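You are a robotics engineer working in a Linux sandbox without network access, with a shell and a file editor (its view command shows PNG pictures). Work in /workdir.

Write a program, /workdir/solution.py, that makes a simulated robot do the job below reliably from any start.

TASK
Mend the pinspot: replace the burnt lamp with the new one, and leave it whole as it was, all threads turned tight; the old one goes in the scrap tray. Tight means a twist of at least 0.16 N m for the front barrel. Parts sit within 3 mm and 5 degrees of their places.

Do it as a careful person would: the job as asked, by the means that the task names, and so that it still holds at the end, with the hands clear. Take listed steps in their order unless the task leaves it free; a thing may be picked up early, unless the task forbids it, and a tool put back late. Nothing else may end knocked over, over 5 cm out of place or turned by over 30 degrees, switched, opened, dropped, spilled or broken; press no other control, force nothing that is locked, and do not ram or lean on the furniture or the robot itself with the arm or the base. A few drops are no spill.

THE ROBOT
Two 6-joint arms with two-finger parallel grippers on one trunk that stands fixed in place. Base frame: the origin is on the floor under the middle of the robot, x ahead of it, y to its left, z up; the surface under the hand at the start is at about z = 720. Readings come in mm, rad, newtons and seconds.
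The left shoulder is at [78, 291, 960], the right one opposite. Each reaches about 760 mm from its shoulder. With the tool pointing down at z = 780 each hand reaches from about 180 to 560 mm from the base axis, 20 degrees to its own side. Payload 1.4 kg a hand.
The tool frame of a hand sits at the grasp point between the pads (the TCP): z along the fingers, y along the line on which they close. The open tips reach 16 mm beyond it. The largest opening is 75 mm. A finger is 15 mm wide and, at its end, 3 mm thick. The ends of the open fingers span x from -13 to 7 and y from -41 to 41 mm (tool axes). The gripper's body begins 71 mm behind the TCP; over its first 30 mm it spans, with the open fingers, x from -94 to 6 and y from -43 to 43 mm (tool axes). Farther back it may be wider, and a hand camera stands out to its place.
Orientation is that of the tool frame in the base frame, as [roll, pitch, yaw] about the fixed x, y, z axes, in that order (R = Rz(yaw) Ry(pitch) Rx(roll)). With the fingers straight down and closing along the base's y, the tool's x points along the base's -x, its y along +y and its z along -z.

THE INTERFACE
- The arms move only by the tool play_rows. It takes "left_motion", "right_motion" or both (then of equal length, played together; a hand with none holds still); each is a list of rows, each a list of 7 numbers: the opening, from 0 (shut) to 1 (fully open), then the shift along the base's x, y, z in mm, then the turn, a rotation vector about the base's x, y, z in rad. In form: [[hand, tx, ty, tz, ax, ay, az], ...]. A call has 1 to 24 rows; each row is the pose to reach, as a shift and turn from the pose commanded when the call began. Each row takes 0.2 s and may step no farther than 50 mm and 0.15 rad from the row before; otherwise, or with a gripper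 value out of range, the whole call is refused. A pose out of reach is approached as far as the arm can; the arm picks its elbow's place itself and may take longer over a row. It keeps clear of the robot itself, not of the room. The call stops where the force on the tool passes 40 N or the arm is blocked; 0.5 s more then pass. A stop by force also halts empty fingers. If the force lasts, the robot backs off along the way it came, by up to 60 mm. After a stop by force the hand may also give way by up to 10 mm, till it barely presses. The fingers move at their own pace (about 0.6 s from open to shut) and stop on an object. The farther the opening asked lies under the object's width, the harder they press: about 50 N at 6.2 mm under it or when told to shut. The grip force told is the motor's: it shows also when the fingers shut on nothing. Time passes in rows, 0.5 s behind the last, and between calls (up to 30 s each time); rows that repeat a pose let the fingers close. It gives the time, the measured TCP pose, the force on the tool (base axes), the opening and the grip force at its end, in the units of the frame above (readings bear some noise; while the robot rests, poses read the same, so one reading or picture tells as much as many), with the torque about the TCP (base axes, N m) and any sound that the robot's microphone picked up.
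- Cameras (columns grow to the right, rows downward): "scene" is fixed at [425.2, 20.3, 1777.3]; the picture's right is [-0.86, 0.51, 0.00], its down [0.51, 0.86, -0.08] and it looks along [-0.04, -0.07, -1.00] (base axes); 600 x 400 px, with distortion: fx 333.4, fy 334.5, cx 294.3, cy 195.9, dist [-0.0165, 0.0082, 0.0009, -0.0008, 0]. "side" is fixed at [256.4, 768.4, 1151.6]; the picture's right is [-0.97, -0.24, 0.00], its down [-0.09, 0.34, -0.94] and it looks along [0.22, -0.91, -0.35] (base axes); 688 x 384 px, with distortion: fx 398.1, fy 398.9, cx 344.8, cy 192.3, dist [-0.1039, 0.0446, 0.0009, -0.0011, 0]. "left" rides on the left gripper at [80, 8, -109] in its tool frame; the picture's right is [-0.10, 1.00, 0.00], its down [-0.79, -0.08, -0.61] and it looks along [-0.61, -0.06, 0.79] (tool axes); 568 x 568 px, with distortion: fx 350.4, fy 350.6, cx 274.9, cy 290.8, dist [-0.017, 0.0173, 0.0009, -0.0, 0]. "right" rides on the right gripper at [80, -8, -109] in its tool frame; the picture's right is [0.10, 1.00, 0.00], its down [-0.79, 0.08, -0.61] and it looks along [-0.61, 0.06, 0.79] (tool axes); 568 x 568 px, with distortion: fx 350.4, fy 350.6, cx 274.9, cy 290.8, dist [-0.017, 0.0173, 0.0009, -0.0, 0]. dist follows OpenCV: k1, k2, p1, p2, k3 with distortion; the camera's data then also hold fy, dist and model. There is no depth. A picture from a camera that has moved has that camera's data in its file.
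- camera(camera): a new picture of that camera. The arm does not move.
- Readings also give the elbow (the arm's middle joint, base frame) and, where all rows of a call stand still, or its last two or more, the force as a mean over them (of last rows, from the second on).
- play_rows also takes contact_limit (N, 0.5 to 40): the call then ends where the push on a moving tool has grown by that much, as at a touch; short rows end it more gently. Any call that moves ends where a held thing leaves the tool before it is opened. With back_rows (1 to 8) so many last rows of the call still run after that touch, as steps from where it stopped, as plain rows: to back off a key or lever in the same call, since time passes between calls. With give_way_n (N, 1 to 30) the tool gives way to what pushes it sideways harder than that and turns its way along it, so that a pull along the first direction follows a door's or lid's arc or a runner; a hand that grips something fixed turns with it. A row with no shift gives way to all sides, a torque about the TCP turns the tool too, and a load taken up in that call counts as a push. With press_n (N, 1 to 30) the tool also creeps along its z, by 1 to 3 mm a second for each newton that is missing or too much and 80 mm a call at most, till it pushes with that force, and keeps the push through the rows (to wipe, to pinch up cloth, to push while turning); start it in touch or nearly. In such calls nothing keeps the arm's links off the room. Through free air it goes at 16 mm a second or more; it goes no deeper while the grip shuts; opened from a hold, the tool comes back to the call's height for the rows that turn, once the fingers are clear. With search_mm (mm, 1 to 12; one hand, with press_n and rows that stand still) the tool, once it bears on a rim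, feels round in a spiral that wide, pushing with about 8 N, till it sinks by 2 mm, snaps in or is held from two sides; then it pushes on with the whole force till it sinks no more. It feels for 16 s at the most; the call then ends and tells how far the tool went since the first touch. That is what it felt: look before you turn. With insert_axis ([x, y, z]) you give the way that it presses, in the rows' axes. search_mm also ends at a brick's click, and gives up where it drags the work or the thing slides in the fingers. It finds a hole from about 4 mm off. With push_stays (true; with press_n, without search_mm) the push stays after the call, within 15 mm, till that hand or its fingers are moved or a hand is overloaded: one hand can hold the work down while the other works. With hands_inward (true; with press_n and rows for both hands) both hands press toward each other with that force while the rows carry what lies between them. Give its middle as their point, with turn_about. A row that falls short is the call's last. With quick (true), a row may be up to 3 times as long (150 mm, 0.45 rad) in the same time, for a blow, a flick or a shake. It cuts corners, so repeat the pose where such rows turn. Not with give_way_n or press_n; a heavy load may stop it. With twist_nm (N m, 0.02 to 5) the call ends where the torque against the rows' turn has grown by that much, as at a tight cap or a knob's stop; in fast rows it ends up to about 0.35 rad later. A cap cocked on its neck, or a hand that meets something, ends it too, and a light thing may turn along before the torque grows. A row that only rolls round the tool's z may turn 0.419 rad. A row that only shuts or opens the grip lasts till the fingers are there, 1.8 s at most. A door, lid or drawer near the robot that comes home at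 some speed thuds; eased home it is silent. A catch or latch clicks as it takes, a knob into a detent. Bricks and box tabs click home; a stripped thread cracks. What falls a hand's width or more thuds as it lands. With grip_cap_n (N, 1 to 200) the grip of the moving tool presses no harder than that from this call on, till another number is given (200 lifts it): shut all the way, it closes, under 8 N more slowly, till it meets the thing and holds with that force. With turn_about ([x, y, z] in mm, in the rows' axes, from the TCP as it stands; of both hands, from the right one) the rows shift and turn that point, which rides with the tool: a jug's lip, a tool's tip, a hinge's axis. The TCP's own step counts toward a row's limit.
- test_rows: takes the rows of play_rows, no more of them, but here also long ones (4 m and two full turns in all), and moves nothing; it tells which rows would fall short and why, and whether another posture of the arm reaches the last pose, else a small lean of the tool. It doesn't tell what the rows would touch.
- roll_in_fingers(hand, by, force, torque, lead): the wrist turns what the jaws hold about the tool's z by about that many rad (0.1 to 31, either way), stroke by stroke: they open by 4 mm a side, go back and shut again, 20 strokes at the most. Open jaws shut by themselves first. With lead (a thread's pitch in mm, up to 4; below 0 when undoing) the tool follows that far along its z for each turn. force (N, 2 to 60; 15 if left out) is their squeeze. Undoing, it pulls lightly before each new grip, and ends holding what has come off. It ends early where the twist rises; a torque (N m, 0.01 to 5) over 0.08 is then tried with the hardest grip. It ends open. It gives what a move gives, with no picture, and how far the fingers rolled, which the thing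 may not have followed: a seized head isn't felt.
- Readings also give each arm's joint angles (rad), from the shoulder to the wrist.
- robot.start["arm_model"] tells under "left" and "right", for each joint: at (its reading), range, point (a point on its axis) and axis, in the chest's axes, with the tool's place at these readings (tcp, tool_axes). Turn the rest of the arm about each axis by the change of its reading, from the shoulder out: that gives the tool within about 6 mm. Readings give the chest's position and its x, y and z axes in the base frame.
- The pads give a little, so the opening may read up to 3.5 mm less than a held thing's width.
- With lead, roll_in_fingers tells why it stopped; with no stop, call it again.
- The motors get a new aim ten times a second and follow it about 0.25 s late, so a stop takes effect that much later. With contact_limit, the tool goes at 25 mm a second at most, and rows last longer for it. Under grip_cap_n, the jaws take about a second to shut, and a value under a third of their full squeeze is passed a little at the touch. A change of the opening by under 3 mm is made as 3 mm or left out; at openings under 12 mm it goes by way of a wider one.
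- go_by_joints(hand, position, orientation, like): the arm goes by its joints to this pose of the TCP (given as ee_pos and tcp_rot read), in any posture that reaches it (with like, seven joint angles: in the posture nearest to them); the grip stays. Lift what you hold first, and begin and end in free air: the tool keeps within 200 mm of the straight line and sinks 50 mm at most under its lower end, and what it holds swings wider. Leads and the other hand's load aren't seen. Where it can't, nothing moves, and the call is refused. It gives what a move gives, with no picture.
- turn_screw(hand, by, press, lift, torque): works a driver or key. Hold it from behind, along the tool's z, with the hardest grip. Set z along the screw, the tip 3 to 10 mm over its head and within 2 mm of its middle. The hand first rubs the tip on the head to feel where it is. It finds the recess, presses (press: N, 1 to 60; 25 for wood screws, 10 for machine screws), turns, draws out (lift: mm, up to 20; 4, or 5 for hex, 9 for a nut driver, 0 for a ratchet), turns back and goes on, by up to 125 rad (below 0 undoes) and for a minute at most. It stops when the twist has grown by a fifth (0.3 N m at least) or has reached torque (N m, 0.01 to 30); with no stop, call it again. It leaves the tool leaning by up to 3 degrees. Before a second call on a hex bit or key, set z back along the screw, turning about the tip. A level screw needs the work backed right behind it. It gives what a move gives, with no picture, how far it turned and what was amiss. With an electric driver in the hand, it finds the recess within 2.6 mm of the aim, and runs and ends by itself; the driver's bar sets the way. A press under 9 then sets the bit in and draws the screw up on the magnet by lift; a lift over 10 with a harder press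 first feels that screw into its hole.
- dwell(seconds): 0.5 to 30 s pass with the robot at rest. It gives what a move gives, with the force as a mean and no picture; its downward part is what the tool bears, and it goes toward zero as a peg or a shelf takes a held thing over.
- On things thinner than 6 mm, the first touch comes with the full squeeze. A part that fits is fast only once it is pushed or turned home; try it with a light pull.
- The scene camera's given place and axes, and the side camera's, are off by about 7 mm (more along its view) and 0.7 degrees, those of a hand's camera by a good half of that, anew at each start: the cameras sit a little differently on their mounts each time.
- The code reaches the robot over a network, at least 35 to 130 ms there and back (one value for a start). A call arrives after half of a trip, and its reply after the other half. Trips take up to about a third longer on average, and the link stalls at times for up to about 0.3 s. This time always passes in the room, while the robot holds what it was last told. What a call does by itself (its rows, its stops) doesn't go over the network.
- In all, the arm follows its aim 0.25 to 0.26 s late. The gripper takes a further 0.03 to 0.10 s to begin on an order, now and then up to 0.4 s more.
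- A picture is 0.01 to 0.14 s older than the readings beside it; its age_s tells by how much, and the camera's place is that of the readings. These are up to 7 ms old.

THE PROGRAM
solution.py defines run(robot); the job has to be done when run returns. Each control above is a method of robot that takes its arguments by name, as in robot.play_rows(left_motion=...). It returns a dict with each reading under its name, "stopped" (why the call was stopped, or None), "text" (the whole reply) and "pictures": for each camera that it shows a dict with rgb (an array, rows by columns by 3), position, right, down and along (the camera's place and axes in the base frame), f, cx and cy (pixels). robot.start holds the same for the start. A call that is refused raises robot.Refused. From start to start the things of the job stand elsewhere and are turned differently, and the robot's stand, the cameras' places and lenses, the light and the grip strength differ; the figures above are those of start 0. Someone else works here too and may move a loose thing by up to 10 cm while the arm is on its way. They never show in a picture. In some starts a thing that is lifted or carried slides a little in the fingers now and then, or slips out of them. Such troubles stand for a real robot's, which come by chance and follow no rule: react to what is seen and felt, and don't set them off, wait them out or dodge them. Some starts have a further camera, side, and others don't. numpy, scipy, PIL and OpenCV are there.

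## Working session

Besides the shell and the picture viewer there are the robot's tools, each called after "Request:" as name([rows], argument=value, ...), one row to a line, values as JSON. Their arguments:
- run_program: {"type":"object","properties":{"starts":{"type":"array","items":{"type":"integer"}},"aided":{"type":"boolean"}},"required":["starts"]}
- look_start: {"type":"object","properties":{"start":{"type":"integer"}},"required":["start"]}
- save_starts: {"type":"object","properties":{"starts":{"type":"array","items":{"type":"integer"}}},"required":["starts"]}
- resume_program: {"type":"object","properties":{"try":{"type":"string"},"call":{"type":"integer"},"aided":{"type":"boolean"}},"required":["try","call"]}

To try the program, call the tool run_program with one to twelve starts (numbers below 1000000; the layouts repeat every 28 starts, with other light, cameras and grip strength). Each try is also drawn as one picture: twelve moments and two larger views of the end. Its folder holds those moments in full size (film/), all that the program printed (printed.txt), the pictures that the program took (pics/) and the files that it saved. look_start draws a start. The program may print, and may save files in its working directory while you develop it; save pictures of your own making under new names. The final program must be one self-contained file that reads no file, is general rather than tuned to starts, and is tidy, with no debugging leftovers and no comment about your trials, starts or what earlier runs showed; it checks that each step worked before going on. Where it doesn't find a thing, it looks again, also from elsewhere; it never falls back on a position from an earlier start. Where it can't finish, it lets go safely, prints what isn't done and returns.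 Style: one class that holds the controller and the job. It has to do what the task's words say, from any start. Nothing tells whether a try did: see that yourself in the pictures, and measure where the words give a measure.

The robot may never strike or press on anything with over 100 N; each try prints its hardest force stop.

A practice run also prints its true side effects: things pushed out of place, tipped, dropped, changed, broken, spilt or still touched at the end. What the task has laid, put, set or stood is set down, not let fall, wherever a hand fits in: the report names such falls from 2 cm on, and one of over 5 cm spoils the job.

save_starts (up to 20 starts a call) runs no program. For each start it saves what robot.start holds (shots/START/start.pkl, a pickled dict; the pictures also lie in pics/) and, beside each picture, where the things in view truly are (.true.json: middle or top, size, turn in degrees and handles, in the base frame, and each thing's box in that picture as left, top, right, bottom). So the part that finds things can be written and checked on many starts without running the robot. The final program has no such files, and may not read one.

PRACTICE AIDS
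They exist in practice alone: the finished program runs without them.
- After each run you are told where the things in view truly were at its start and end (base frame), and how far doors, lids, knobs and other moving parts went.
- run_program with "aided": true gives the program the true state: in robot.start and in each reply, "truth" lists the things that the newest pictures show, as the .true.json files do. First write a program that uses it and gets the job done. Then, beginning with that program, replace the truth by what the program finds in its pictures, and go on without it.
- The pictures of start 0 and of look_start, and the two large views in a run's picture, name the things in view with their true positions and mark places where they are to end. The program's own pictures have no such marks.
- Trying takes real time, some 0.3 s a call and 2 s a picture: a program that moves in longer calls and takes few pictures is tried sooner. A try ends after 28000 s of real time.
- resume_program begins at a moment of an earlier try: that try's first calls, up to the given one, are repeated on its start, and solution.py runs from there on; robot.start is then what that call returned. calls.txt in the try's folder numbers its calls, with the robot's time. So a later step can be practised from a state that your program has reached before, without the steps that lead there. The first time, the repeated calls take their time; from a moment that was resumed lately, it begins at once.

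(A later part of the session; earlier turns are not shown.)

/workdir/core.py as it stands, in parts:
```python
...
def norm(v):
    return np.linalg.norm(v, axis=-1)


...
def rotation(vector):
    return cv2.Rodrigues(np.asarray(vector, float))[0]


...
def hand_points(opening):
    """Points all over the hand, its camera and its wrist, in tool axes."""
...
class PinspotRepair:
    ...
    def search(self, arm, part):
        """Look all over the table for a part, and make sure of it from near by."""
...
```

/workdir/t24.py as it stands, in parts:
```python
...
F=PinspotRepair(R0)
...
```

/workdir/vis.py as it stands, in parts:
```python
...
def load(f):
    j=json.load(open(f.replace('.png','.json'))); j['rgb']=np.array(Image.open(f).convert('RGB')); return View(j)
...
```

```bash
cd /workdir; cat > t51.py <<'EOF'
from t24 import *
import re
o=pickle.load(open('runs/048_start9/probe.pkl','rb')); a=F.right
def jp(arm,q):
    R,t,P=np.eye(3),np.zeros(3),[]
    for i in range(6):
        P.append(R@arm.points[i]+t); R=R@rotation(arm.axes[i]*(q[i]-arm.rest[i])); t=P[-1]-R@arm.points[i]
    return np.array(P)
print(a.points.round(0),a.tcp)
rows=[]
for p,R,lean,turn,q,t in o:
    m=re.search(r'short by (\d+)',t); P=jp(a,q); H=p+hand_points(75)@R.T
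    rows.append((int(m[1]) if m else 0,p,lean,turn,P[2],P[3],P[4],H[H[:,0].argmin()],norm(H[:,:2]).min()))
rows.sort(key=lambda r:r[6][0])
np.set_printoptions(precision=0)
for r in rows[:110:2]: print(*r[:8],round(r[8]))
EOF
python3 t51.py
```

```text
[[  60. -300.  919.]
 [  75. -286.  960.]
 [ 123. -242. 1216.]
 [ 308.  -70. 1230.]
 [ 336.  -44. 1155.]
 [ 307.  -71. 1120.]] [262.2 -73.  989.5]
76 [ 210. -110.  750.] 45 -40 [  96. -206. 1212.] [ 113. -160.  964.] [138. -95. 917.] [  17. -104.  874.] 105
82 [210. -20. 750.] 45 -40 [  96. -173. 1199.] [119. -89. 962.] [139. -20. 919.] [ 19. -48. 874.] 52
16 [ 210. -200.  850.] 45 -40 [  -4. -410. 1179.] [ 110. -215. 1067.] [ 142. -159. 1014.] [  19. -224.  974.] 138
108 [ 210. -300.  850.] 45 40 [ -71. -213. 1156.] [ 127. -344. 1070.] [ 175. -377. 1010.] [  37. -386.  974.] 307
78 [250. -20. 750.] 45 -40 [ 114. -169. 1194.] [152. -80. 962.] [180. -13. 920.] [ 57. -28. 874.] 64
72 [ 250. -110.  750.] 45 -40 [ 115. -203. 1208.] [ 146. -149.  963.] [181. -88. 918.] [ 59. -81. 874.] 101
81 [210. -20. 750.] 45 0 [ 122. -184. 1199.] [ 144. -143.  951.] [182. -72. 927.] [  82. -164.  874.] 138
75 [ 250. -200.  750.] 45 -40 [ 120. -233. 1215.] [ 144. -206.  965.] [ 189. -155.  916.] [  57. -204.  874.] 139
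76 [ 250. -300.  850.] 45 0 [-132. -300. 1117.] [ 111. -300. 1051.] [ 191. -300. 1027.] [  63. -345.  974.] 262
0 [210. -20. 850.] 25 -40 [  83. -249. 1222.] [ 172.  -53. 1090.] [ 197.    3. 1032.] [ 58. -49. 929.] 75
47 [ 210. -110.  750.] 25 -40 [ 107. -229. 1216.] [ 168. -136.  990.] [201. -85. 932.] [  55. -111.  829.] 116
49 [ 210. -200.  750.] 25 -40 [  90. -274. 1223.] [ 163. -211.  990.] [ 208. -172.  931.] [  56. -213.  829.] 163
72 [ 250. -110.  750.] 45 0 [ 147. -213. 1203.] [ 152. -208.  951.] [ 208. -152.  927.] [  86. -211.  874.] 201
57 [210. -20. 750.] 25 0 [ 119. -190. 1202.] [181. -75. 986.] [212. -15. 936.] [ 107. -117.  930.] 143
49 [ 210. -110.  750.] 25 0 [ 109. -238. 1217.] [ 172. -159.  986.] [ 213. -106.  936.] [  92. -187.  930.] 174
51 [ 210. -200.  750.] 25 0 [  87. -282. 1224.] [ 159. -234.  986.] [ 214. -197.  936.] [  67. -259.  829.] 225
77 [ 210. -300.  850.] 25 0 [ -93. -300. 1159.] [ 148. -300. 1086.] [ 215. -300. 1036.] [  58. -330.  929.] 266
50 [210. -20. 750.] 0 40 [ 131. -138. 1172.] [201.  23. 990.] [217.  59. 916.] [139.  30. 814.] 142
0 [ 250. -300.  850.] 45 -40 [ -46. -347. 1186.] [ 157. -257. 1067.] [ 217. -230. 1014.] [  78. -214.  974.] 198
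0 [250. -20. 850.] 45 0 [  69. -287. 1224.] [ 172. -135. 1051.] [ 217.  -69. 1027.] [ 108. -150.  974.] 173
0 [290. -20. 850.] 45 -40 [  92. -243. 1220.] [ 186.  -71. 1061.] [ 221.   -7. 1020.] [ 98. -10. 974.] 98
70 [ 290. -110.  750.] 45 -40 [ 135. -201. 1203.] [ 181. -140.  962.] [224. -82. 919.] [ 102. -154.  874.] 121
0 [ 210. -300.  850.] 25 40 [ -69. -280. 1177.] [ 165. -316. 1090.] [ 224. -325. 1031.] [  74. -374.  929.] 305
43 [ 210. -110.  750.] 0 40 [ 132. -187. 1198.] [209. -66. 990.] [230. -33. 916.] [149. -48. 814.] 156
0 [ 290. -300.  850.] 45 0 [ -66. -300. 1180.] [ 151. -300. 1051.] [ 231. -300. 1027.] [ 103. -345.  974.] 275
0 [ 290. -200.  850.] 45 -40 [  27. -328. 1216.] [ 180. -198. 1064.] [ 233. -153. 1018.] [  98. -190.  974.] 161
0 [ 210. -200.  850.] 25 40 [ -22. -341. 1199.] [ 181. -239. 1090.] [ 235. -212. 1031.] [ 129. -316. 1030.] 222
0 [210. -20. 850.] 25 40 [  90. -252. 1222.] [ 204.  -70. 1090.] [ 236.  -18. 1032.] [145.  -2. 935.] 145
48 [ 210. -110.  750.] 25 40 [ 118. -238. 1216.] [ 195. -157.  990.] [ 237. -113.  932.] [150. -81. 835.] 169
49 [250. -20. 750.] 25 -40 [ 133. -177. 1194.] [209. -49. 990.] [240.   4. 932.] [ 96. -33. 829.] 101
55 [ 210. -110.  750.] 45 40 [ 143. -244. 1212.] [ 184. -216.  964.] [ 241. -177.  917.] [ 151. -112.  841.] 185
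47 [ 250. -110.  750.] 25 -40 [ 126. -222. 1211.] [ 205. -131.  990.] [244. -84. 932.] [ 96. -93. 829.] 134
64 [ 290. -110.  750.] 45 0 [ 158. -219. 1201.] [ 183. -199.  951.] [ 245. -147.  927.] [ 117. -195.  874.] 224
29 [210. -20. 750.] 0 0 [ 146. -139. 1168.] [231.  19. 990.] [249.  53. 916.] [134. -97. 886.] 154
47 [210. -20. 750.] 45 40 [ 146. -200. 1199.] [ 203. -134.  962.] [250. -79. 919.] [152. -32. 841.] 155
47 [ 250. -200.  750.] 25 -40 [ 115. -263. 1220.] [ 201. -206.  990.] [ 251. -173.  932.] [  95. -197.  829.] 176
36 [ 210. -200.  750.] 0 40 [ 133. -236. 1213.] [ 222. -158.  990.] [ 252. -132.  916.] [ 151. -191.  814.] 210
0 [ 250. -200.  750.] 45 40 [ 149. -289. 1215.] [ 185. -284.  965.] [ 252. -276.  916.] [ 137. -356.  874.] 264
0 [290. -20. 750.] 45 0 [ 153. -186. 1192.] [ 202. -127.  951.] [253. -65. 927.] [ 136. -136.  874.] 192
0 [250. -20. 750.] 25 0 [ 137. -187. 1197.] [215. -71. 986.] [253. -16. 936.] [ 138. -105.  930.] 173
45 [ 250. -110.  750.] 25 0 [ 128. -232. 1213.] [ 206. -154.  986.] [ 254. -106.  936.] [ 121. -196.  829.] 205
47 [ 250. -200.  750.] 25 0 [ 113. -272. 1221.] [ 195. -229.  986.] [ 255. -198.  936.] [ 102. -244.  829.] 248
55 [ 250. -300.  750.] 25 0 [ 101. -300. 1223.] [ 188. -300.  986.] [ 255. -300.  936.] [  98. -330.  829.] 280
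80 [ 290. -300.  750.] 45 40 [ 150. -331. 1213.] [ 191. -345.  965.] [ 257. -367.  917.] [ 117. -386.  874.] 357
80 [ 290. -300.  750.] 45 -40 [ 151. -269. 1213.] [ 191. -255.  964.] [ 257. -233.  917.] [ 118. -214.  874.] 228
18 [ 210. -110.  750.] 0 0 [ 146. -191. 1196.] [237. -76. 990.] [262. -45. 916.] [ 122. -173.  886.] 177
0 [330. -20. 750.] 45 -40 [ 152. -164. 1181.] [221. -62. 961.] [263.  -2. 920.] [139.   5. 874.] 139
55 [ 250. -300.  750.] 25 40 [ 107. -306. 1223.] [ 204. -317.  990.] [ 264. -324.  931.] [ 114. -374.  829.] 332
55 [ 250. -300.  750.] 25 -40 [ 108. -294. 1223.] [ 204. -283.  990.] [ 264. -276.  931.] [ 115. -225.  829.] 236
0 [250. -20. 750.] 0 40 [ 154. -136. 1163.] [246.  24. 990.] [265.  58. 916.] [184.  38. 814.] 188
0 [ 330. -110.  750.] 45 -40 [ 154. -199. 1196.] [ 217. -131.  962.] [267. -78. 919.] [ 139. -139.  874.] 155
0 [ 330. -300.  750.] 45 0 [ 183. -300. 1203.] [ 191. -300.  951.] [ 271. -300.  927.] [ 143. -345.  874.] 292
0 [ 250. -110.  750.] 45 40 [ 157. -245. 1208.] [ 211. -214.  963.] [ 272. -179.  918.] [ 186. -156.  789.] 218
0 [210. -20. 850.] 0 -40 [ 128. -194. 1202.] [ 251.   -4. 1090.] [ 272.   29. 1016.] [102. -31. 986.] 107
0 [ 250. -200.  750.] 25 40 [ 121. -275. 1220.] [ 217. -237.  990.] [ 273. -214.  932.] [ 158. -307.  930.] 255
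```

```bash
cd /workdir; ls; wc -l src/*.py; cat build.sh; cat drv.py
```

```text
__pycache__
build.sh
cal0.pkl
cal3.pkl
calib.pkl
chk.sh
core.py
dev.py
drv.py
dv.py
e1.py
e2.py
e3.py
e4.py
ed.py
fallback_043.py
final.py
fing.pkl
fit.py
kin.py
mont.py
mount.pkl
pics
prof.py
res.sh
runs
sfm.py
shots
solution.py
src
src_ctx3
src_ctx4
src_ctx5
start0
summ.py
t1.py
t10.py
t11.py
t12.py
t13.py
t14.py
t15.py
t16.py
t17.py
t18.py
t19.py
t2.py
t20.py
t21.py
t22.py
t22b.py
t23.py
t24.py
t25.py
t26.py
t27.py
t28.py
t29.py
t3.py
t30.py
t31.py
t32.py
t33.py
t34.py
t35.py
t36.py
t37.py
t38.py
t4.py
t40.py
t41.py
t42.py
t43.py
t44.py
t45.py
t46.py
t47.py
t48.py
t49.py
t5.py
t50.py
t51.py
t6.py
t7.py
t8.py
t9.py
v
v0.pkl
vis.py
wrap.py
  125 src/1_geometry.py
  195 src/2_vision.py
  241 src/3_models.py
  349 src/5_robot.py
  682 src/6_job.py
 1592 total
#!/bin/sh
cd /workdir && cat src/[0-9]*.py > core.py && grep -v 'self\.say(' core.py > final.py && python3 -c "import final"
import sys; sys.path.insert(0,'/workdir')
from wrap import *
def run(robot):
    out=sys.stdout; sys.stdout=open('log.txt','w',buffering=1)
    try: Job(Spy(robot)).run()
    except Exception as e: traceback.print_exc(file=sys.stdout); print('FAILED',repr(e),file=out)
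    for l in open('log.txt'):
        if l.startswith(('The pin','Not done')): print(l.strip(),file=out)
```

```bash
cd /workdir; cat src/6_job.py | sed -n 1,420p
```

```text
    # ------------------------------------------------------------ keeping track of things

    def held_pose(self, arm, tool=None):
        p, R = tool or (arm.p, arm.R)
        return p + R @ arm.grasp.p, R @ arm.grasp.R

    def past_load(self, arm, view):
        """The view, less what the held part hides."""
        return masked(view, round_pieces(arm.held.profile, *self.held_pose(arm))) if arm.held else view

    def sight_pinspot(self, arm, view):
        view = self.past_load(arm, view)
        fit = self.fit_pinspot(view, self.pinspot, 6) or self.search_pinspot(view)
        if not fit:
            raise RuntimeError("the pinspot is not where it was")
        self.pinspot = fit

    def sight_seated(self, view, part, doubt=1, height=3):
        """Fit a part that sits on the pinspot; its rise is how far it stands proud of its seat."""
        p, R = self.seat_of(part)
        model = round_edges(part.profile, 17 if part.profile is LAMP else 0)
        shift = best_shift(view, model, p, R, lattice(R, (2 * doubt, 2 * doubt, 2 * height), (1, 1, 1)))[0]
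        fit = fit_pose([(view, model)], p + shift, R, trust([doubt, doubt, height], .5, R), (5, 3, 2, 2), (p, R))
        fit.rise = (fit.p - p) @ R[:, 2]
        return fit

    def side_view(self, arm):
        """The other camera's view past this hand, shifted so that both cameras agree on where the socket is."""
        view = masked(self.look(self.other(arm)), [arm.p + hull @ arm.R.T for hull in fingers(arm.opening) + [PALM]])
        fit = self.fit_pinspot(self.past_load(arm, view), self.pinspot, 6)
        if not fit:
            return None
        self.say('  side', round(fit.score, 2), fit.count, fit.p - self.pinspot.p)
        view.place = view.place + self.pinspot.p - fit.p + (self.pinspot.R - fit.R)[:, 2] * SOCKET_TOP
        return view

    def sight_grasp(self, arm, view, side=None, sunk=0):
        """See how the part truly sits in the fingers: it may slide between the pads and swing about them."""
        p, R = view.tool
        model, (foot, axes) = round_edges(arm.held.profile, sunk), self.held_pose(arm, view.tool)
        sightings, prior, fits = [(each, model) for each in (view, side) if each], trust([8, .7, 8], [.8, 8, .8], R), []
        for swung in (None, 0, 8, -8, 16, -16, 26, -26):
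            turn = rotation(R[:, 1] * (swung or 0) * DEG)
            start, along = p + turn @ (foot - p), turn @ axes[:, 2]
            if swung is not None:
                slides = lattice(np.c_[along, R[:, 1], cross(along, R[:, 1])], (32, 0, 12), (1, 1, 1))
                start = start + best_shift(view, model, start, turn @ axes, slides)[0]
            fits.append(fit_pose(sightings, start, turn @ axes, prior))
        fit = max(fits, key=lambda fit: fit.score + .05 * (fit is fits[0]))
        if fit.score < .35:
            raise RuntimeError(f"the {arm.held.name} is not seen in the fingers")
        arm.grasp = Record(p=(fit.p - p) @ R, R=R.T @ fit.R)
        self.say('  grasp', round(fit.score, 2), arm.grasp.p, arm.grasp.R[:, 2] / DEG)

    def sight_loose(self, view, part, guess=None):
        """Find a part on the table: where it is guessed to be, or near there, or anywhere in the view."""
        where = cv2.dilate(np.uint8(self.bare), disc(21)) * (self.heights(part) < 10)
        if part is self.burnt and self.tray:
            where |= self.in_tray(CELLS)
        if guess:
            shift = best_shift(view, round_edges(part.profile), guess.p, guess.R, lattice(np.eye(3), (6, 6, 0), (1, 1, 1)))[0]
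            fit = fit_resting(view, part, guess.p + shift, guess.R)
            if fit.merit > 1.05 and fit.count > 40:
                return fit
            where = where * (norm(CELLS - guess.p[:2]) < 140)
        return find_round(view, part, where)

    def in_tray(self, places):
        return (abs((places[..., :2] - self.tray.p[:2]) @ self.tray.R[:2, :2]) < [68, 48]).all(-1)

    def scrapped(self):
        pose = self.burnt.pose
        return bool(pose and self.tray and self.in_tray(pose.p + pose.R[:, 2] * LAMP[-1, 1] / 2))

    def sight_tray(self, view):
        for guess in find_rectangles(from_above(view, TABLE + 28), RED, (75, 55), 1):
            corners = guess.p + lattice(guess.R, (70, 50, 0), (70, 50, 1)) + UP * 18
            if guess.score > .6 and pick(~view.blind, project(view, corners), False).sum() > 6:
                self.tray = guess
                return True
        return False

    def search(self, arm, part):
        """Look all over the table for a part, and make sure of it from near by."""
        for view in self.survey(arm):
            self.chart(view)
            guess = self.sight_loose(view, part)
            for turn in (0, .7) if guess else ():
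                view = self.look_at(arm, guess.p, 240, self.radial(arm, guess.p) + turn * arm.side, (5, 20, 35))
                fit = view and self.sight_loose(view, part, guess)
                if fit:
                    self.chart(view)
                    self.block = find_block(view) or self.block
                    part.pose = fit
                    return
        raise RuntimeError(f"the {part.name} is nowhere in sight")

    # ------------------------------------------------------------ taking and laying

    def grips(self, arm, part, p, R):
        """Ways to take a part so that it can be held upright, best first: tool axes, height on the part and opening."""
        width, top = 2 * part.profile[:, 0].max(), R[:, 2]
        if top[2] < -.9:
            return []
        if top[2] < .9:
            return [(leaning(heading(top), lean * DEG - part.tilts[1]), part.waist, min(width + room, 75))
                    for room in (18, 11) for lean in (48, 54, 60)]
        pressing = part is self.lamp and part in self.fitted  # a steep hand is the stiffest
        over = self.pinspot.p + UP * (part.waist + (part.seat if pressing else part.lift))
        leans = [lean * DEG for lean in ((10, 16, 22, 28, 34) if pressing else part.leans)
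                 if posture(arm, over, leaning(self.radial(arm, over), lean * DEG), margin=.15) is not None]
        turns = (20, 35, 0, 50, -20) if part is self.burnt else (0, 20, -20, 40, -40, 60, -60)
        return [(leaning(self.radial(arm, p) + turn * DEG, lean), part.waist, min(width + 24, 75)) for lean in leans for turn in turns]

    def rough_grips(self, arm, part, p, R):
        """Ways to take a part only to lay it down better."""
        top = R[:, 2]
        if abs(top[2]) > .9:
            ways = [(turn, -42) for turn in SIDEWAYS] * (top[2] < 0) + list(product(FORWARD + SIDEWAYS, (25, 10, 40)))
            axes = [leaning(self.radial(arm, p) + turn * DEG, lean * DEG) for turn, lean in ways]
        else:
            axes = [rotation(top * bank * DEG) @ leaning(heading(top) + turn, lean * DEG)
                    for bank in (0, 14, -14, 26, -26, 38, -38) for lean in (0, 15, -15, 30) for turn in (0, np.pi)]
        heights = (part.waist, 10, 4) if part.profile is LAMP else (part.waist,)
        return [(tool, height, min(girth(part.profile, height) + room, 75)) for room in (18, 11) for height in heights for tool in axes]

    def plan_grip(self, arm, part, p, R, grips, margin=3):
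        """The first of the grips that is within reach and leaves the hand room."""
        high, floor = self.heights(part), np.clip(round_hull(part.profile, p, R)[:, 2].min() - TABLE, -3, 0)
        for axes, height, opening in grips:
            place = p + R[:, 2] * height - axes @ [-2, 0, part.bite]
            shallow = max(0, floor + 3 - self.room(arm, [(place, axes)], None, opening, loaded=False)) / -axes[2, 2]
            place = place - axes[:, 2] * shallow
            poses = [(place - axes[:, 2] * back, axes) for back in (0, 15, 30, 60)]
            if shallow + part.bite < 12 and self.room(arm, poses, high, opening, margin, False) > floor + 1 \
                    and all(posture(arm, *pose, margin=.06) is not None for pose in (poses[0], poses[-1], (place + UP * 30, axes))):
                return Record(p=place, R=axes, before=poses[-1][0], opening=opening, width=girth(part.profile, height))
        return None

    def close_on(self, arm, part, width):
        self.set_jaws(arm, 0, part.squeeze)
        if not -4.5 < arm.opening - width < 2.5:
            raise RuntimeError(f"the fingers did not close on the {part.name}")

    def take(self, arm, part):
        """Go to a part on the pinspot or on the table, look at it once more, and grip it."""
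        seen = False
        for _ in range(6):
            p, R = self.seat_of(part) if part in self.fitted else (part.pose.p, part.pose.R)
            grip = self.plan_grip(arm, part, p, R, self.grips(arm, part, p, R))
            arm.regrip = not grip
            if not grip and part not in self.fitted:
                rough = self.rough_grips(arm, part, p, R)
                grip = self.plan_grip(arm, part, p, R, rough) or self.plan_grip(arm, part, p, R, rough, 0)
            if not grip:
                raise RuntimeError(f"the {arm.name} hand finds no way to grip the {part.name}")
            if seen and norm(grip.before - arm.p) < 25 and norm(turn_of(grip.R @ arm.R.T)) < .25:
                break
            arm.jaws = 1.0
            self.travel(arm, grip.before, grip.R)
            view, seen = self.look(arm), True
            if part in self.fitted:
                self.sight_pinspot(arm, view)
            else:
                self.block = find_block(view) or self.block
                part.pose = self.sight_loose(view, part, part.pose)
                if not part.pose:
                    raise RuntimeError(f"the {part.name} is not where it was")
        else:
            raise RuntimeError(f"the {part.name} does not keep its place")
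        arm.goal, arm.jaws = arm.q, grip.opening / 75
        self.move(arm, grip.p - grip.R[:, 2] * 35, grip.R, 12)
        self.settle(arm, grip.p - grip.R[:, 2] * 35, grip.R, 1.5)
        self.move(arm, grip.p, grip.R, 8)
        self.settle(arm, grip.p, grip.R, 1, 2)
        self.close_on(arm, part, grip.width)
        axes = arm.R.T @ R
        axes = swing(axes[:, 2], unit(axes[:, 2] * [1, 0, 1])) @ axes
        arm.held, arm.grasp = part, Record(p=(p - arm.p) @ arm.R * [1, 0, 1], R=axes)

    def upright_lean(self, arm):
        """The lean of the tool at which the held part stands upright."""
        return np.arctan2(-arm.grasp.R[0, 2], -arm.grasp.R[2, 2])

    def holding(self, arm, p, azimuth, tilt=0, up=UP):
        """The tool's pose that has the held part's foot at p and its top tilted toward the azimuth."""
        R = leaning(azimuth, self.upright_lean(arm) - tilt)
        R = swing(R @ arm.grasp.R[:, 2], up * np.cos(tilt) + level(azimuth) * np.sin(tilt)) @ R
        return p - R @ arm.grasp.p, R

    def let_go(self, arm):
        """Open the fingers and draw them back."""
        self.relax(arm)
        self.set_jaws(arm, min(arm.opening + 18, 75))
        arm.held, arm.goal, arm.regrip = None, arm.q, False
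        self.move(arm, arm.p - arm.R[:, 2] * 35 + UP * 25, pace=12)

    def free_spots(self, arm):
        """Places on the arm's side of the pinspot with bare table round them, best first."""
        free = self.bare & (self.heights() == 0)
        room = cv2.distanceTransform(free.astype(np.uint8), cv2.DIST_L2, 5) * CELL
        aside, ahead = (CELLS[..., 1] - self.pinspot.p[1]) * arm.side, norm(CELLS - arm.base[:2])
        merit = np.minimum(room, 85) - .1 * norm(CELLS - self.pinspot.p[:2]) - .15 * abs(ahead - 400) + .3 * np.minimum(aside - 60, 0)
        return [np.r_[CELLS[i], TABLE] for i in peaks(np.where(room > 42, merit, -999), -999, 12, 40)]

    def set_down(self, arm, places):
        """Set the held part down at the first of these places, azimuths and tilts that the hand can get to."""
        part, high = arm.held, self.heights(arm.held)

        def pose(place, azimuth, tilt, height):
            return self.holding(arm, resting_pose(part, place + UP * height, azimuth, tilt)[0], azimuth, tilt)

        arm.goal = arm.q
        for target in places:
            p, R = pose(*target, 0)
            if posture(arm, p, R, margin=.08) is not None and self.room(arm, [(p, R)], high, arm.opening + 18, 9, False) > 2 \
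                    and posture(arm, p - R[:, 2] * 35 + UP * 25, R, margin=0) is not None and self.route(arm, *pose(*target, 40), high):
                break
        else:
            raise RuntimeError(f"there is no place to set the {part.name} down")
        self.travel(arm, *pose(*target, 40))
        self.check_hold(arm)
        self.sight_grasp(arm, self.look(arm))
        self.move(arm, *pose(*target, 8), 10)
        arm.goal = arm.q
        self.move(arm, *pose(*target, -6), 4)
        p, R = resting_pose(part, *target)
        part.pose = Record(p=np.r_[self.held_pose(arm)[0][:2], p[2]], R=R)
        self.let_go(arm)
        part.pose = self.sight_loose(self.look(arm), part, part.pose)

    def check_hold(self, arm):
        if arm.opening < 10:
            raise RuntimeError(f"the {arm.held.name} slipped out of the fingers")

    def park(self, arm):
        """Set the held part down in the open, as near to upright as the grip allows and turned so that it is good to take."""
        part, spots, lying = arm.held, self.free_spots(arm), arm.held.tilts[1]

        def places():
            for tilt in (0, lying, -lying, np.pi)[part.profile is LAMP:]:
                if abs(wrap(self.upright_lean(arm) - tilt - 5 * DEG)) < 58 * DEG:
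                    for spot, turn in product(spots, SIDEWAYS if abs(tilt) == lying else FORWARD):
                        place = spot, self.radial(arm, spot) + turn * DEG, tilt
                        pose = resting_pose(part, *place)
                        grips = self.grips(arm, part, *pose)[:1 if tilt else None] or self.rough_grips(arm, part, *pose)[:len(SIDEWAYS)]
                        if self.plan_grip(arm, part, *pose, grips):
                            yield place

        self.set_down(arm, places())

    # ------------------------------------------------------------ work on the pinspot

    def foot_height(self, arm):
        return (self.held_pose(arm)[0] - self.pinspot.p) @ self.pinspot.R[:, 2]

    def on_axis(self, arm, height, azimuth, aside=0, tilt=0):
        up = self.pinspot.R[:, 2]
        return self.holding(arm, self.pinspot.p + aside + up * height, azimuth, tilt, up)

    def azimuths(self, arm, stations):
        """The run of azimuths, about the arm's own, over which it can hold the part on the pinspot's
        axis at all of these heights and cants."""
        radial, run = self.radial(arm, self.pinspot.p), []
        for azimuth in radial + np.arange(-65, 66, 5) * DEG:
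            poses = [self.on_axis(arm, height, azimuth, 0, cant) for height, cant in stations]
            if all(posture(arm, *pose, margin=.1) is not None for pose in poses):
                run.append(azimuth)
            elif run and azimuth > radial:
                break
            else:
                run = []
        return run

    def azimuth(self, arm):
        radial = self.radial(arm, arm.p)
        return radial + wrap(heading(cross(arm.R[:, 1], UP)) - radial)

    def sweep(self, arm, start, end, height, rise=0, **options):
        """Swing the hand round the pinspot's axis."""
        way = [arm.goal]
        for share in np.linspace(0, 1, 2 + int(abs(end - start) / .1)):
            way.append(nearest(arm, *self.on_axis(arm, height + share * rise, start + share * (end - start)), way[-1]))
        self.follow(arm, way, **options)

    def stroke(self, arm, start, end, lead, **options):
        """Open the fingers, swing to the start, grip the barrel again and turn it to the end."""
        self.relax(arm)
        self.set_jaws(arm, 75)
        arm.held, arm.goal = None, arm.q
        self.sweep(arm, self.azimuth(arm), start, self.barrel.seat + 2)
        fit = self.fit_pinspot(self.look(arm), self.pinspot, 4)
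        self.say('  restroke', fit and (fit.p - self.pinspot.p, round(fit.score, 2), fit.count))
        self.pinspot = fit or self.pinspot
        self.settle(arm, *self.on_axis(arm, self.barrel.seat + 2, start), 1.2, 1)
        self.close_on(arm, self.barrel, 2 * BARREL[2, 0])
        arm.held = self.barrel
        self.sweep(arm, start, end, self.foot_height(arm) + lead / 2, lead / 2, **options)

    def comes_up(self, arm):
        """Pull lightly. Does the held part follow?"""
        before = self.foot_height(arm)
        self.relax(arm)
        self.push(arm, 6.5)
        self.say('  pull', round(self.foot_height(arm) - before, 1), arm.force, arm.opening)
        return self.foot_height(arm) > before + 6

    def strokes(self, arm):
        """The azimuths between which the hand can turn the barrel."""
        run = self.azimuths(arm, ((self.barrel.seat - 4, 0), (self.barrel.seat + 20, 0)))
        if len(run) < 9:
            raise RuntimeError(f"the {arm.name} arm does not reach round the pinspot")
        return run[0], run[-1]

    def unscrew(self, arm):
        start, end = self.strokes(arm)
        self.tight = False
        for turned in np.arange(end - start, 11 * np.pi, end - start):
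            self.stroke(arm, start, end, 4)
            if turned > 4 * np.pi and self.comes_up(arm):
                return
        raise RuntimeError("the front barrel does not come off")

    def tighten(self, arm):
        """Twist the barrel on by degrees. Does it hold against three times the twist that counts as tight?"""
        self.set_jaws(arm, 0, 40)
        start, height = self.azimuth(arm), self.foot_height(arm)
        for step in range(7):
            self.sweep(arm, start - step * 1.2 * DEG, start - (step + 1) * 1.2 * DEG, height, hold=3)
            self.say('  tighten', round((start - self.azimuth(arm)) / DEG, 1), arm.torque * 100, arm.opening)
            if arm.torque[2] > 3 * TIGHT:
                return True
        return False

    def screw_on(self, arm):
        self.take(arm, self.barrel)
        end, start = self.strokes(arm)
        for _ in np.arange(0, 11 * np.pi, start - end):
            self.stroke(arm, start, end, -6, twist_nm=.25)
            self.say('  stroke', arm.force, arm.torque * 100, arm.opening, self.reply['stopped'])
            if self.reply["stopped"] and self.tighten(arm):
                self.let_go(arm)
                self.tight = True
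                return
        raise RuntimeError("the front barrel does not come tight")

    def hold_down(self, arm, other):
        """Press on the pinspot's plate with shut fingers. The hand lies on its side, to leave the other one room."""
        high, beside = self.heights(), other.p + hand_points(other.opening) @ other.R.T
        for tip, lean, turn in product(([-32, 34, 13], [-38, 42, 13]), (45, 38, 52, 32), (-60, -50, -70, -40, -80)):
            R = self.pinspot.R @ leaning(turn * DEG, lean * DEG) @ rotation(UP * np.pi / 2)
            p = self.pinspot.p + self.pinspot.R @ tip - R @ [-1.5, 0, 16]
            before = p - R[:, 2] * 60 + UP * 25
            if posture(arm, p, R, margin=.1) is not None and self.room(arm, [(p + UP * 4, R)], high, 0, 3) > 0 \
                    and norm(beside[:, None] - p - hand_points(0) @ R.T).min() > 22 and self.route(arm, before, R, high):
                break
        else:
            raise RuntimeError(f"the {arm.name} hand finds no room to hold the pinspot down")
        arm.jaws = 0
        self.travel(arm, before, R)
        self.move(arm, p + UP * 8, R, 10)
        self.settle(arm, p + UP * 8, R, 1.5, 2)
        self.move(arm, p - UP * 3, R, 5)
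        for force in (3, 6, 9, 11):
            self.push(arm, -force)
        self.say('  hold', tip, turn, lean, arm.p - p, arm.force)
        if arm.force[2] < 6 or abs(arm.p[2] - p[2]) > 10:
            raise RuntimeError(f"the {arm.name} hand does not bear on the pinspot's plate")

    def withdraw(self, arm):
        """Ease off, and draw the hand back from what it was at."""
        self.relax(arm)
        self.move(arm, arm.p - arm.R[:, 2] * 45 + UP * 25, pace=12)

    def unplug(self, arm):
        """Pull the lamp out of its socket while the other hand holds the pinspot down."""
        self.hold_down(self.left, arm)
        before = self.foot_height(arm)
        for force in np.arange(4, 30, 2.5):
            if self.foot_height(arm) > before + 8 or not self.push(arm, force):
                break
            self.say('  unplug', force, round(self.foot_height(arm) - before, 1), arm.force, arm.opening)
            self.check_hold(arm)
        if self.foot_height(arm) < before + 8 or arm.force[2] < -10:
            self.relax(arm)
            raise RuntimeError("the burnt lamp does not come out")
        self.withdraw(self.left)

    def plug_in(self, arm):
        """Press the lamp home until it snaps in. If that is not heard, try it with a light pull."""
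        self.take(arm, self.lamp)
        for force in np.arange(6, 30, 2.5):
            if self.snapped or not self.push(arm, -force):
                break
            self.say('  plug', force, round(self.foot_height(arm), 1), arm.force, arm.opening, self.snapped)
        if not self.snapped and self.comes_up(arm):
            self.lamp.arm = arm
            self.fitted.pop()
            raise RuntimeError("the new lamp does not snap in")
        self.plugged = True
        self.let_go(arm)

    def lift_off(self, arm):
        """Draw the held part straight up until its foot is seen to clear what stands on the pinspot."""
        clear = self.entry() + 22
        run = self.azimuths(arm, ((arm.held.seat, 0), (clear + 25, 0))) or [self.radial(arm, self.pinspot.p)]
        start, height = self.azimuth(arm), self.foot_height(arm) + 4
        end = np.clip(start, run[0], run[-1])
        arm.goal = arm.q
        self.sweep(arm, start, end, height, 4)
        for _ in range(3):
            arm.goal = arm.q
            self.move(arm, *self.on_axis(arm, max(clear, self.foot_height(arm)) + 4, end), 8)
            self.check_hold(arm)
            self.sight_grasp(arm, self.look(arm))
            self.say('  lifted', round(self.foot_height(arm) - self.entry(), 1))
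            if self.foot_height(arm) > clear - 6:
                return
        raise RuntimeError(f"the {arm.held.name} does not come clear")
```

```bash
cd /workdir; cat src/6_job.py | sed -n 421,700p
```

```text
    def entry(self):
        """The height of the pinspot as it stands."""
        return max([SOCKET_TOP] + [part.seat + part.profile[-1, 1] for part in self.fitted])

    def line_up(self, arm, doubt):
        """Look how the held part and the pinspot truly stand."""
        view = self.look(arm)
        self.check_hold(arm)
        if arm.held is self.lamp:  # its swing between the pads shows only from the side
            self.sight_pinspot(arm, view)
            self.sight_grasp(arm, view, self.side_view(arm), self.entry() + 2 - self.foot_height(arm))
        elif arm.held is self.barrel:  # it hides most of the plate
            self.sight_grasp(arm, view)
            fit = self.sight_seated(self.past_load(arm, view), self.stack, doubt, doubt / 5)
            if fit.score < .5:
                raise RuntimeError("the lens tube is not where it was")
            self.pinspot.p = fit.p - self.pinspot.R[:, 2] * self.stack.seat
            self.say('  stack', round(fit.score, 2), round(fit.rise, 1))
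        else:
            self.sight_grasp(arm, view)
            self.sight_pinspot(arm, view)
        self.say('  line up', self.held_pose(arm)[0] - self.pinspot.p, 'pin', round(self.pinspot.score, 2), self.pinspot.count, self.pinspot.p, self.pinspot.R[:2, 2] / DEG)

    def off_axis(self, arm):
        """The way from the pinspot's axis to the held part's foot."""
        return self.held_pose(arm)[0] - self.pinspot.p - self.pinspot.R[:, 2] * self.foot_height(arm)

    def is_home(self, arm):
        """Is the held part down in its place?"""
        part = arm.held
        if part is self.lamp and self.foot_height(arm) < self.entry() - 4:
            self.relax(arm)
            self.line_up(arm, 1)
        return self.foot_height(arm) < part.seat + part.proud and norm(self.off_axis(arm)) < 5

    def lower(self, arm, height, azimuth, aside=0, cant=0, step=6):
        """Lower the held part's foot to this height by steps, keeping it on its line, until it bears on something."""
        aim = (self.held_pose(arm, true_pose(arm, arm.goal))[0] - self.pinspot.p) @ self.pinspot.R[:, 2]
        now, drift, waits = self.foot_height(arm), np.zeros(3), 0
        while now > height:
            waiting = 0 < now - self.entry() < 8 and norm(drift) > 1 and waits < 3
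            before, aim, waits = now, aim - (1 if waiting else step), waits + waiting
            self.move(arm, *self.on_axis(arm, aim, azimuth, aside + arm.lead, cant), 4 + step / 4)
            self.check_hold(arm)
            now = self.foot_height(arm)
            drift = self.off_axis(arm) - aside
            arm.lead = np.clip(arm.lead - .6 * drift, -5, 5)
            self.say('    lower', round(now - self.entry(), 1), 'lag', round(now - aim, 1), 'drift', (drift @ rotation(UP * azimuth))[:2], arm.force)
            if norm(drift) > 6 and now < self.entry() or before - now < 1.5 and (now - aim > 20 or arm.force[2] > 2 and now < self.entry() + 3):
                return False
        return True

    def enter(self, arm):
        """Lower the held part into its place. It starts canted, so that its rim guides it like a chamfer."""
        part, entry = arm.held, self.entry()
        for sense in (1, -1):
            cant = sense * part.cant * DEG
            run = self.azimuths(arm, ((part.seat - 8, 0), (entry + 32, 0), (entry + 9, cant)))
            if len(run) > 4 + 3 * sense:
                break
        else:
            raise RuntimeError(f"the {arm.name} arm does not reach the pinspot")
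        azimuth = run[len(run) // 2]
        self.travel(arm, *self.on_axis(arm, entry + 32, azimuth))
        if part is self.lamp:
            self.look_at(self.other(arm), self.pinspot.p + UP * 85, 290, azimuth + arm.side * 80 * DEG, (35, 45, 25))
        self.line_up(arm, 5)
        for short, side in ((1, 0), (1.5, 0), (1.2, 1.2), (1.2, -1.2), (.5, 0), (2, 0)):
            arm.goal = arm.q
            self.move(arm, *self.on_axis(arm, entry + 18, azimuth), 8)
            self.line_up(arm, 1)
            across = cross(UP, level(azimuth)) * side
            aside = across - level(azimuth) * sense * short * part.short
            self.settle(arm, *self.on_axis(arm, entry + 15, azimuth, aside, cant), 1.5, 3)
            arm.goal, arm.lead = arm.q, np.zeros(3)
            if self.lower(arm, entry - part.dip, azimuth, aside, cant, 5):
                self.lower(arm, entry - part.dip - 5, azimuth, across, cant / 2)
                if self.lower(arm, part.seat + part.proud + 12, azimuth, step=10):
                    self.lower(arm, part.seat - 3, azimuth)
                if self.foot_height(arm) > part.seat + part.proud - 2:
                    self.rock(arm)
                    self.lower(arm, part.seat - 3, azimuth, step=4)
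                if self.is_home(arm):
                    return
            self.relax(arm)
        raise RuntimeError(f"the {part.name} does not go into its place")

    # ------------------------------------------------------------ the job

    def prepare(self, arm):
        """Calibrate the arm and chart its half of the table."""
        self.calibrate_camera(arm)
        self.calibrate_joints(arm)
        for _, view in zip(range(4), self.survey(arm)):
            self.chart(view)
            self.sight_tray(view)
            self.block = find_block(view) or self.block
        arm.calibrated = True
        self.say(arm.name, 'ready', arm.offsets / DEG, self.pinspot.p)

    def remove(self, arm, part):
        self.take(arm, part)
        if part is self.barrel:
            self.unscrew(arm)
        elif part.profile is LAMP:
            self.unplug(arm)
        self.fitted.pop()
        self.lift_off(arm)

    def fetch(self, arm, part):
        """Take a part up from the table."""
        self.take(arm, part)
        part.pose = None
        self.move(arm, arm.p + UP * 35, pace=10)
        self.check_hold(arm)

    def scrap(self, arm):
        for distance in (300, 380):
            view = self.tray and self.look_at(arm, self.tray.p, distance, self.radial(arm, self.tray.p), (5, 20, 35))
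            if view and self.sight_tray(self.past_load(arm, view)):
                break
        else:
            if not any(self.sight_tray(self.past_load(arm, view)) for view in self.survey(arm)):
                raise RuntimeError("the scrap tray is nowhere in sight")
        radial = self.radial(arm, self.tray.p)
        self.set_down(arm, [(self.tray.p + UP * 4 - level(radial + turn * DEG) * back, radial + turn * DEG, tilt)
                            for tilt in (LAMP_LIES, -LAMP_LIES, np.pi, 60 * DEG, 45 * DEG, 0)
                            for back in (0, 12) for turn in (0, 30, -30, 60, -60, 85, -85)])
        self.say('  scrapped', self.burnt.pose and (self.burnt.pose.p, round(self.burnt.pose.merit, 2)), self.scrapped())

    def install(self, arm):
        part = arm.held
        self.snapped = False
        self.enter(arm)
        self.fitted.append(part)
        self.let_go(arm)
        view = self.look(arm)
        self.pinspot = self.fit_pinspot(view, self.pinspot, 4) or self.pinspot
        fit = self.sight_seated(view, part)
        self.say('  seated', round(fit.score, 2), fit.count, round(fit.rise, 1), round(colour_share(view, part, fit.p, fit.R), 2))
        if fit.score < .3:
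            raise RuntimeError(f"the {part.name} is not seen in its place")

    def advance(self):
        """Do the next thing that the state of the work calls for. Returns False when all is done."""
        lost = [part for part in self.parts if not (part.pose or part in self.fitted or part is part.arm.held)]
        if not self.left.calibrated:
            self.prepare(self.use(self.left))
        elif lost:
            self.search(self.use(lost[0].arm), lost[0])
        elif not self.right.calibrated:
            self.prepare(self.use(self.right))
        elif self.burnt in self.fitted:
            if self.right.held:
                self.park(self.use(self.right))
            else:
                self.remove(self.use(self.right), self.fitted[-1])
        elif not self.scrapped():
            if self.right.held:
                self.scrap(self.use(self.right))
            else:
                self.fetch(self.use(self.right), self.burnt)
        elif self.lamp in self.fitted and not self.plugged:
            self.plug_in(self.use(self.left if self.pinspot.p[1] > 0 else self.right))
        elif len(self.fitted) < 3:
            part = (self.lamp, self.stack, self.barrel)[len(self.fitted)]
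            arm = self.use(part.arm)
            if not arm.held:
                self.fetch(arm, part)
            elif arm.regrip:
                self.park(arm)
            else:
                self.install(arm)
        elif not self.tight:
            self.screw_on(self.use(self.right))
        else:
            self.retire(self.right)
            return False
        return True

    def review_pinspot(self, arm):
        """Look where the pinspot stands now. Returns the view."""
        for turn in (0, .6, -.6, None, 0, .6):
            if turn is None:
                self.pinspot = self.find_pinspot(arm)
                continue
            view = self.look_at(arm, self.pinspot.p + UP * 70, 250 + 40 * bool(arm.held), self.radial(arm, self.pinspot.p) + turn, (25, 40, 10))
            view = view and self.past_load(arm, view)
            fit = view and (self.fit_pinspot(view, self.pinspot, 12) or self.search_pinspot(view))
            if fit:
                self.pinspot = self.fit_pinspot(view, fit, 6) or fit
                return view
        raise RuntimeError("the pinspot is nowhere in sight")

    def get_clear(self, arm):
        """After a setback, bring the hand into the clear. Returns the part that it has lost, if any."""
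        part = arm.held
        self.relax(arm)
        if part and arm.opening > 10:
            arm.regrip = True
            off = norm(self.off_axis(arm))
            if part in self.fitted or off < 5 and self.foot_height(arm) < part.seat + part.proud:
                self.fitted += [part] * (part not in self.fitted)
                self.let_go(arm)
            elif off < 25 and self.foot_height(arm) < self.entry() + 10:
                self.lift_off(arm)
            return None
        if arm.jaws == 0 and arm.opening > 3:
            self.set_jaws(arm, min(arm.opening + 18, 75))
        arm.held, arm.regrip = None, False
        if self.room(arm, [(arm.p, arm.R)], self.heights()) < 15:
            self.withdraw(arm)
        return part

    def recover(self):
        """Get both hands clear, and see how things stand on the pinspot."""
        lost = [self.get_clear(arm) for arm in (self.left, self.right) if not arm.retired]
        arm = self.use(self.working)
        if arm.calibrated:
            view = self.review_pinspot(arm)
            for part in lost:
                if part and part not in self.fitted:
                    fit, part.pose = self.sight_seated(view, part), None
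                    self.say('  fell back?', round(fit.score, 2), fit.count, round(fit.rise, 1), round(colour_share(view, part, fit.p, fit.R), 2))
                    if fit.score > .55:
                        self.fitted.append(part)

    def give_up(self):
        """Set down what is held, take the hands away, and tell what is left to do."""
        for arm in (self.working, self.left, self.right):
            for step in (self.get_clear, self.park, self.get_clear, self.retire):
                try:
                    if arm.held or step != self.park:
                        step(arm)
                except (RuntimeError, self.robot.Refused) as trouble:
                    print(f"Setback: {trouble}.")
        tasks = {"taking the burnt lamp out": self.burnt not in self.fitted, "scrapping it": self.scrapped(),
                 "plugging the new lamp in": self.plugged, "putting the lens tube back": self.plugged and self.stack in self.fitted,
                 "screwing the front barrel on tight": self.tight}
        print("Not done: " + ", ".join(task for task, done in tasks.items() if not done) + ".")

    def run(self):
        setbacks, upset = 0, False
        for _ in range(80):
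            try:
                if upset:
                    self.recover()
                upset = False
                if not self.advance():
                    print("The pinspot is mended.")
                    return
            except (RuntimeError, self.robot.Refused) as trouble:
                print(f"Setback: {trouble}.")
                setbacks, upset = setbacks + 1, True
                if setbacks > 10:
                    break
        self.give_up()


def run(robot):
    PinspotRepair(robot).run()
```

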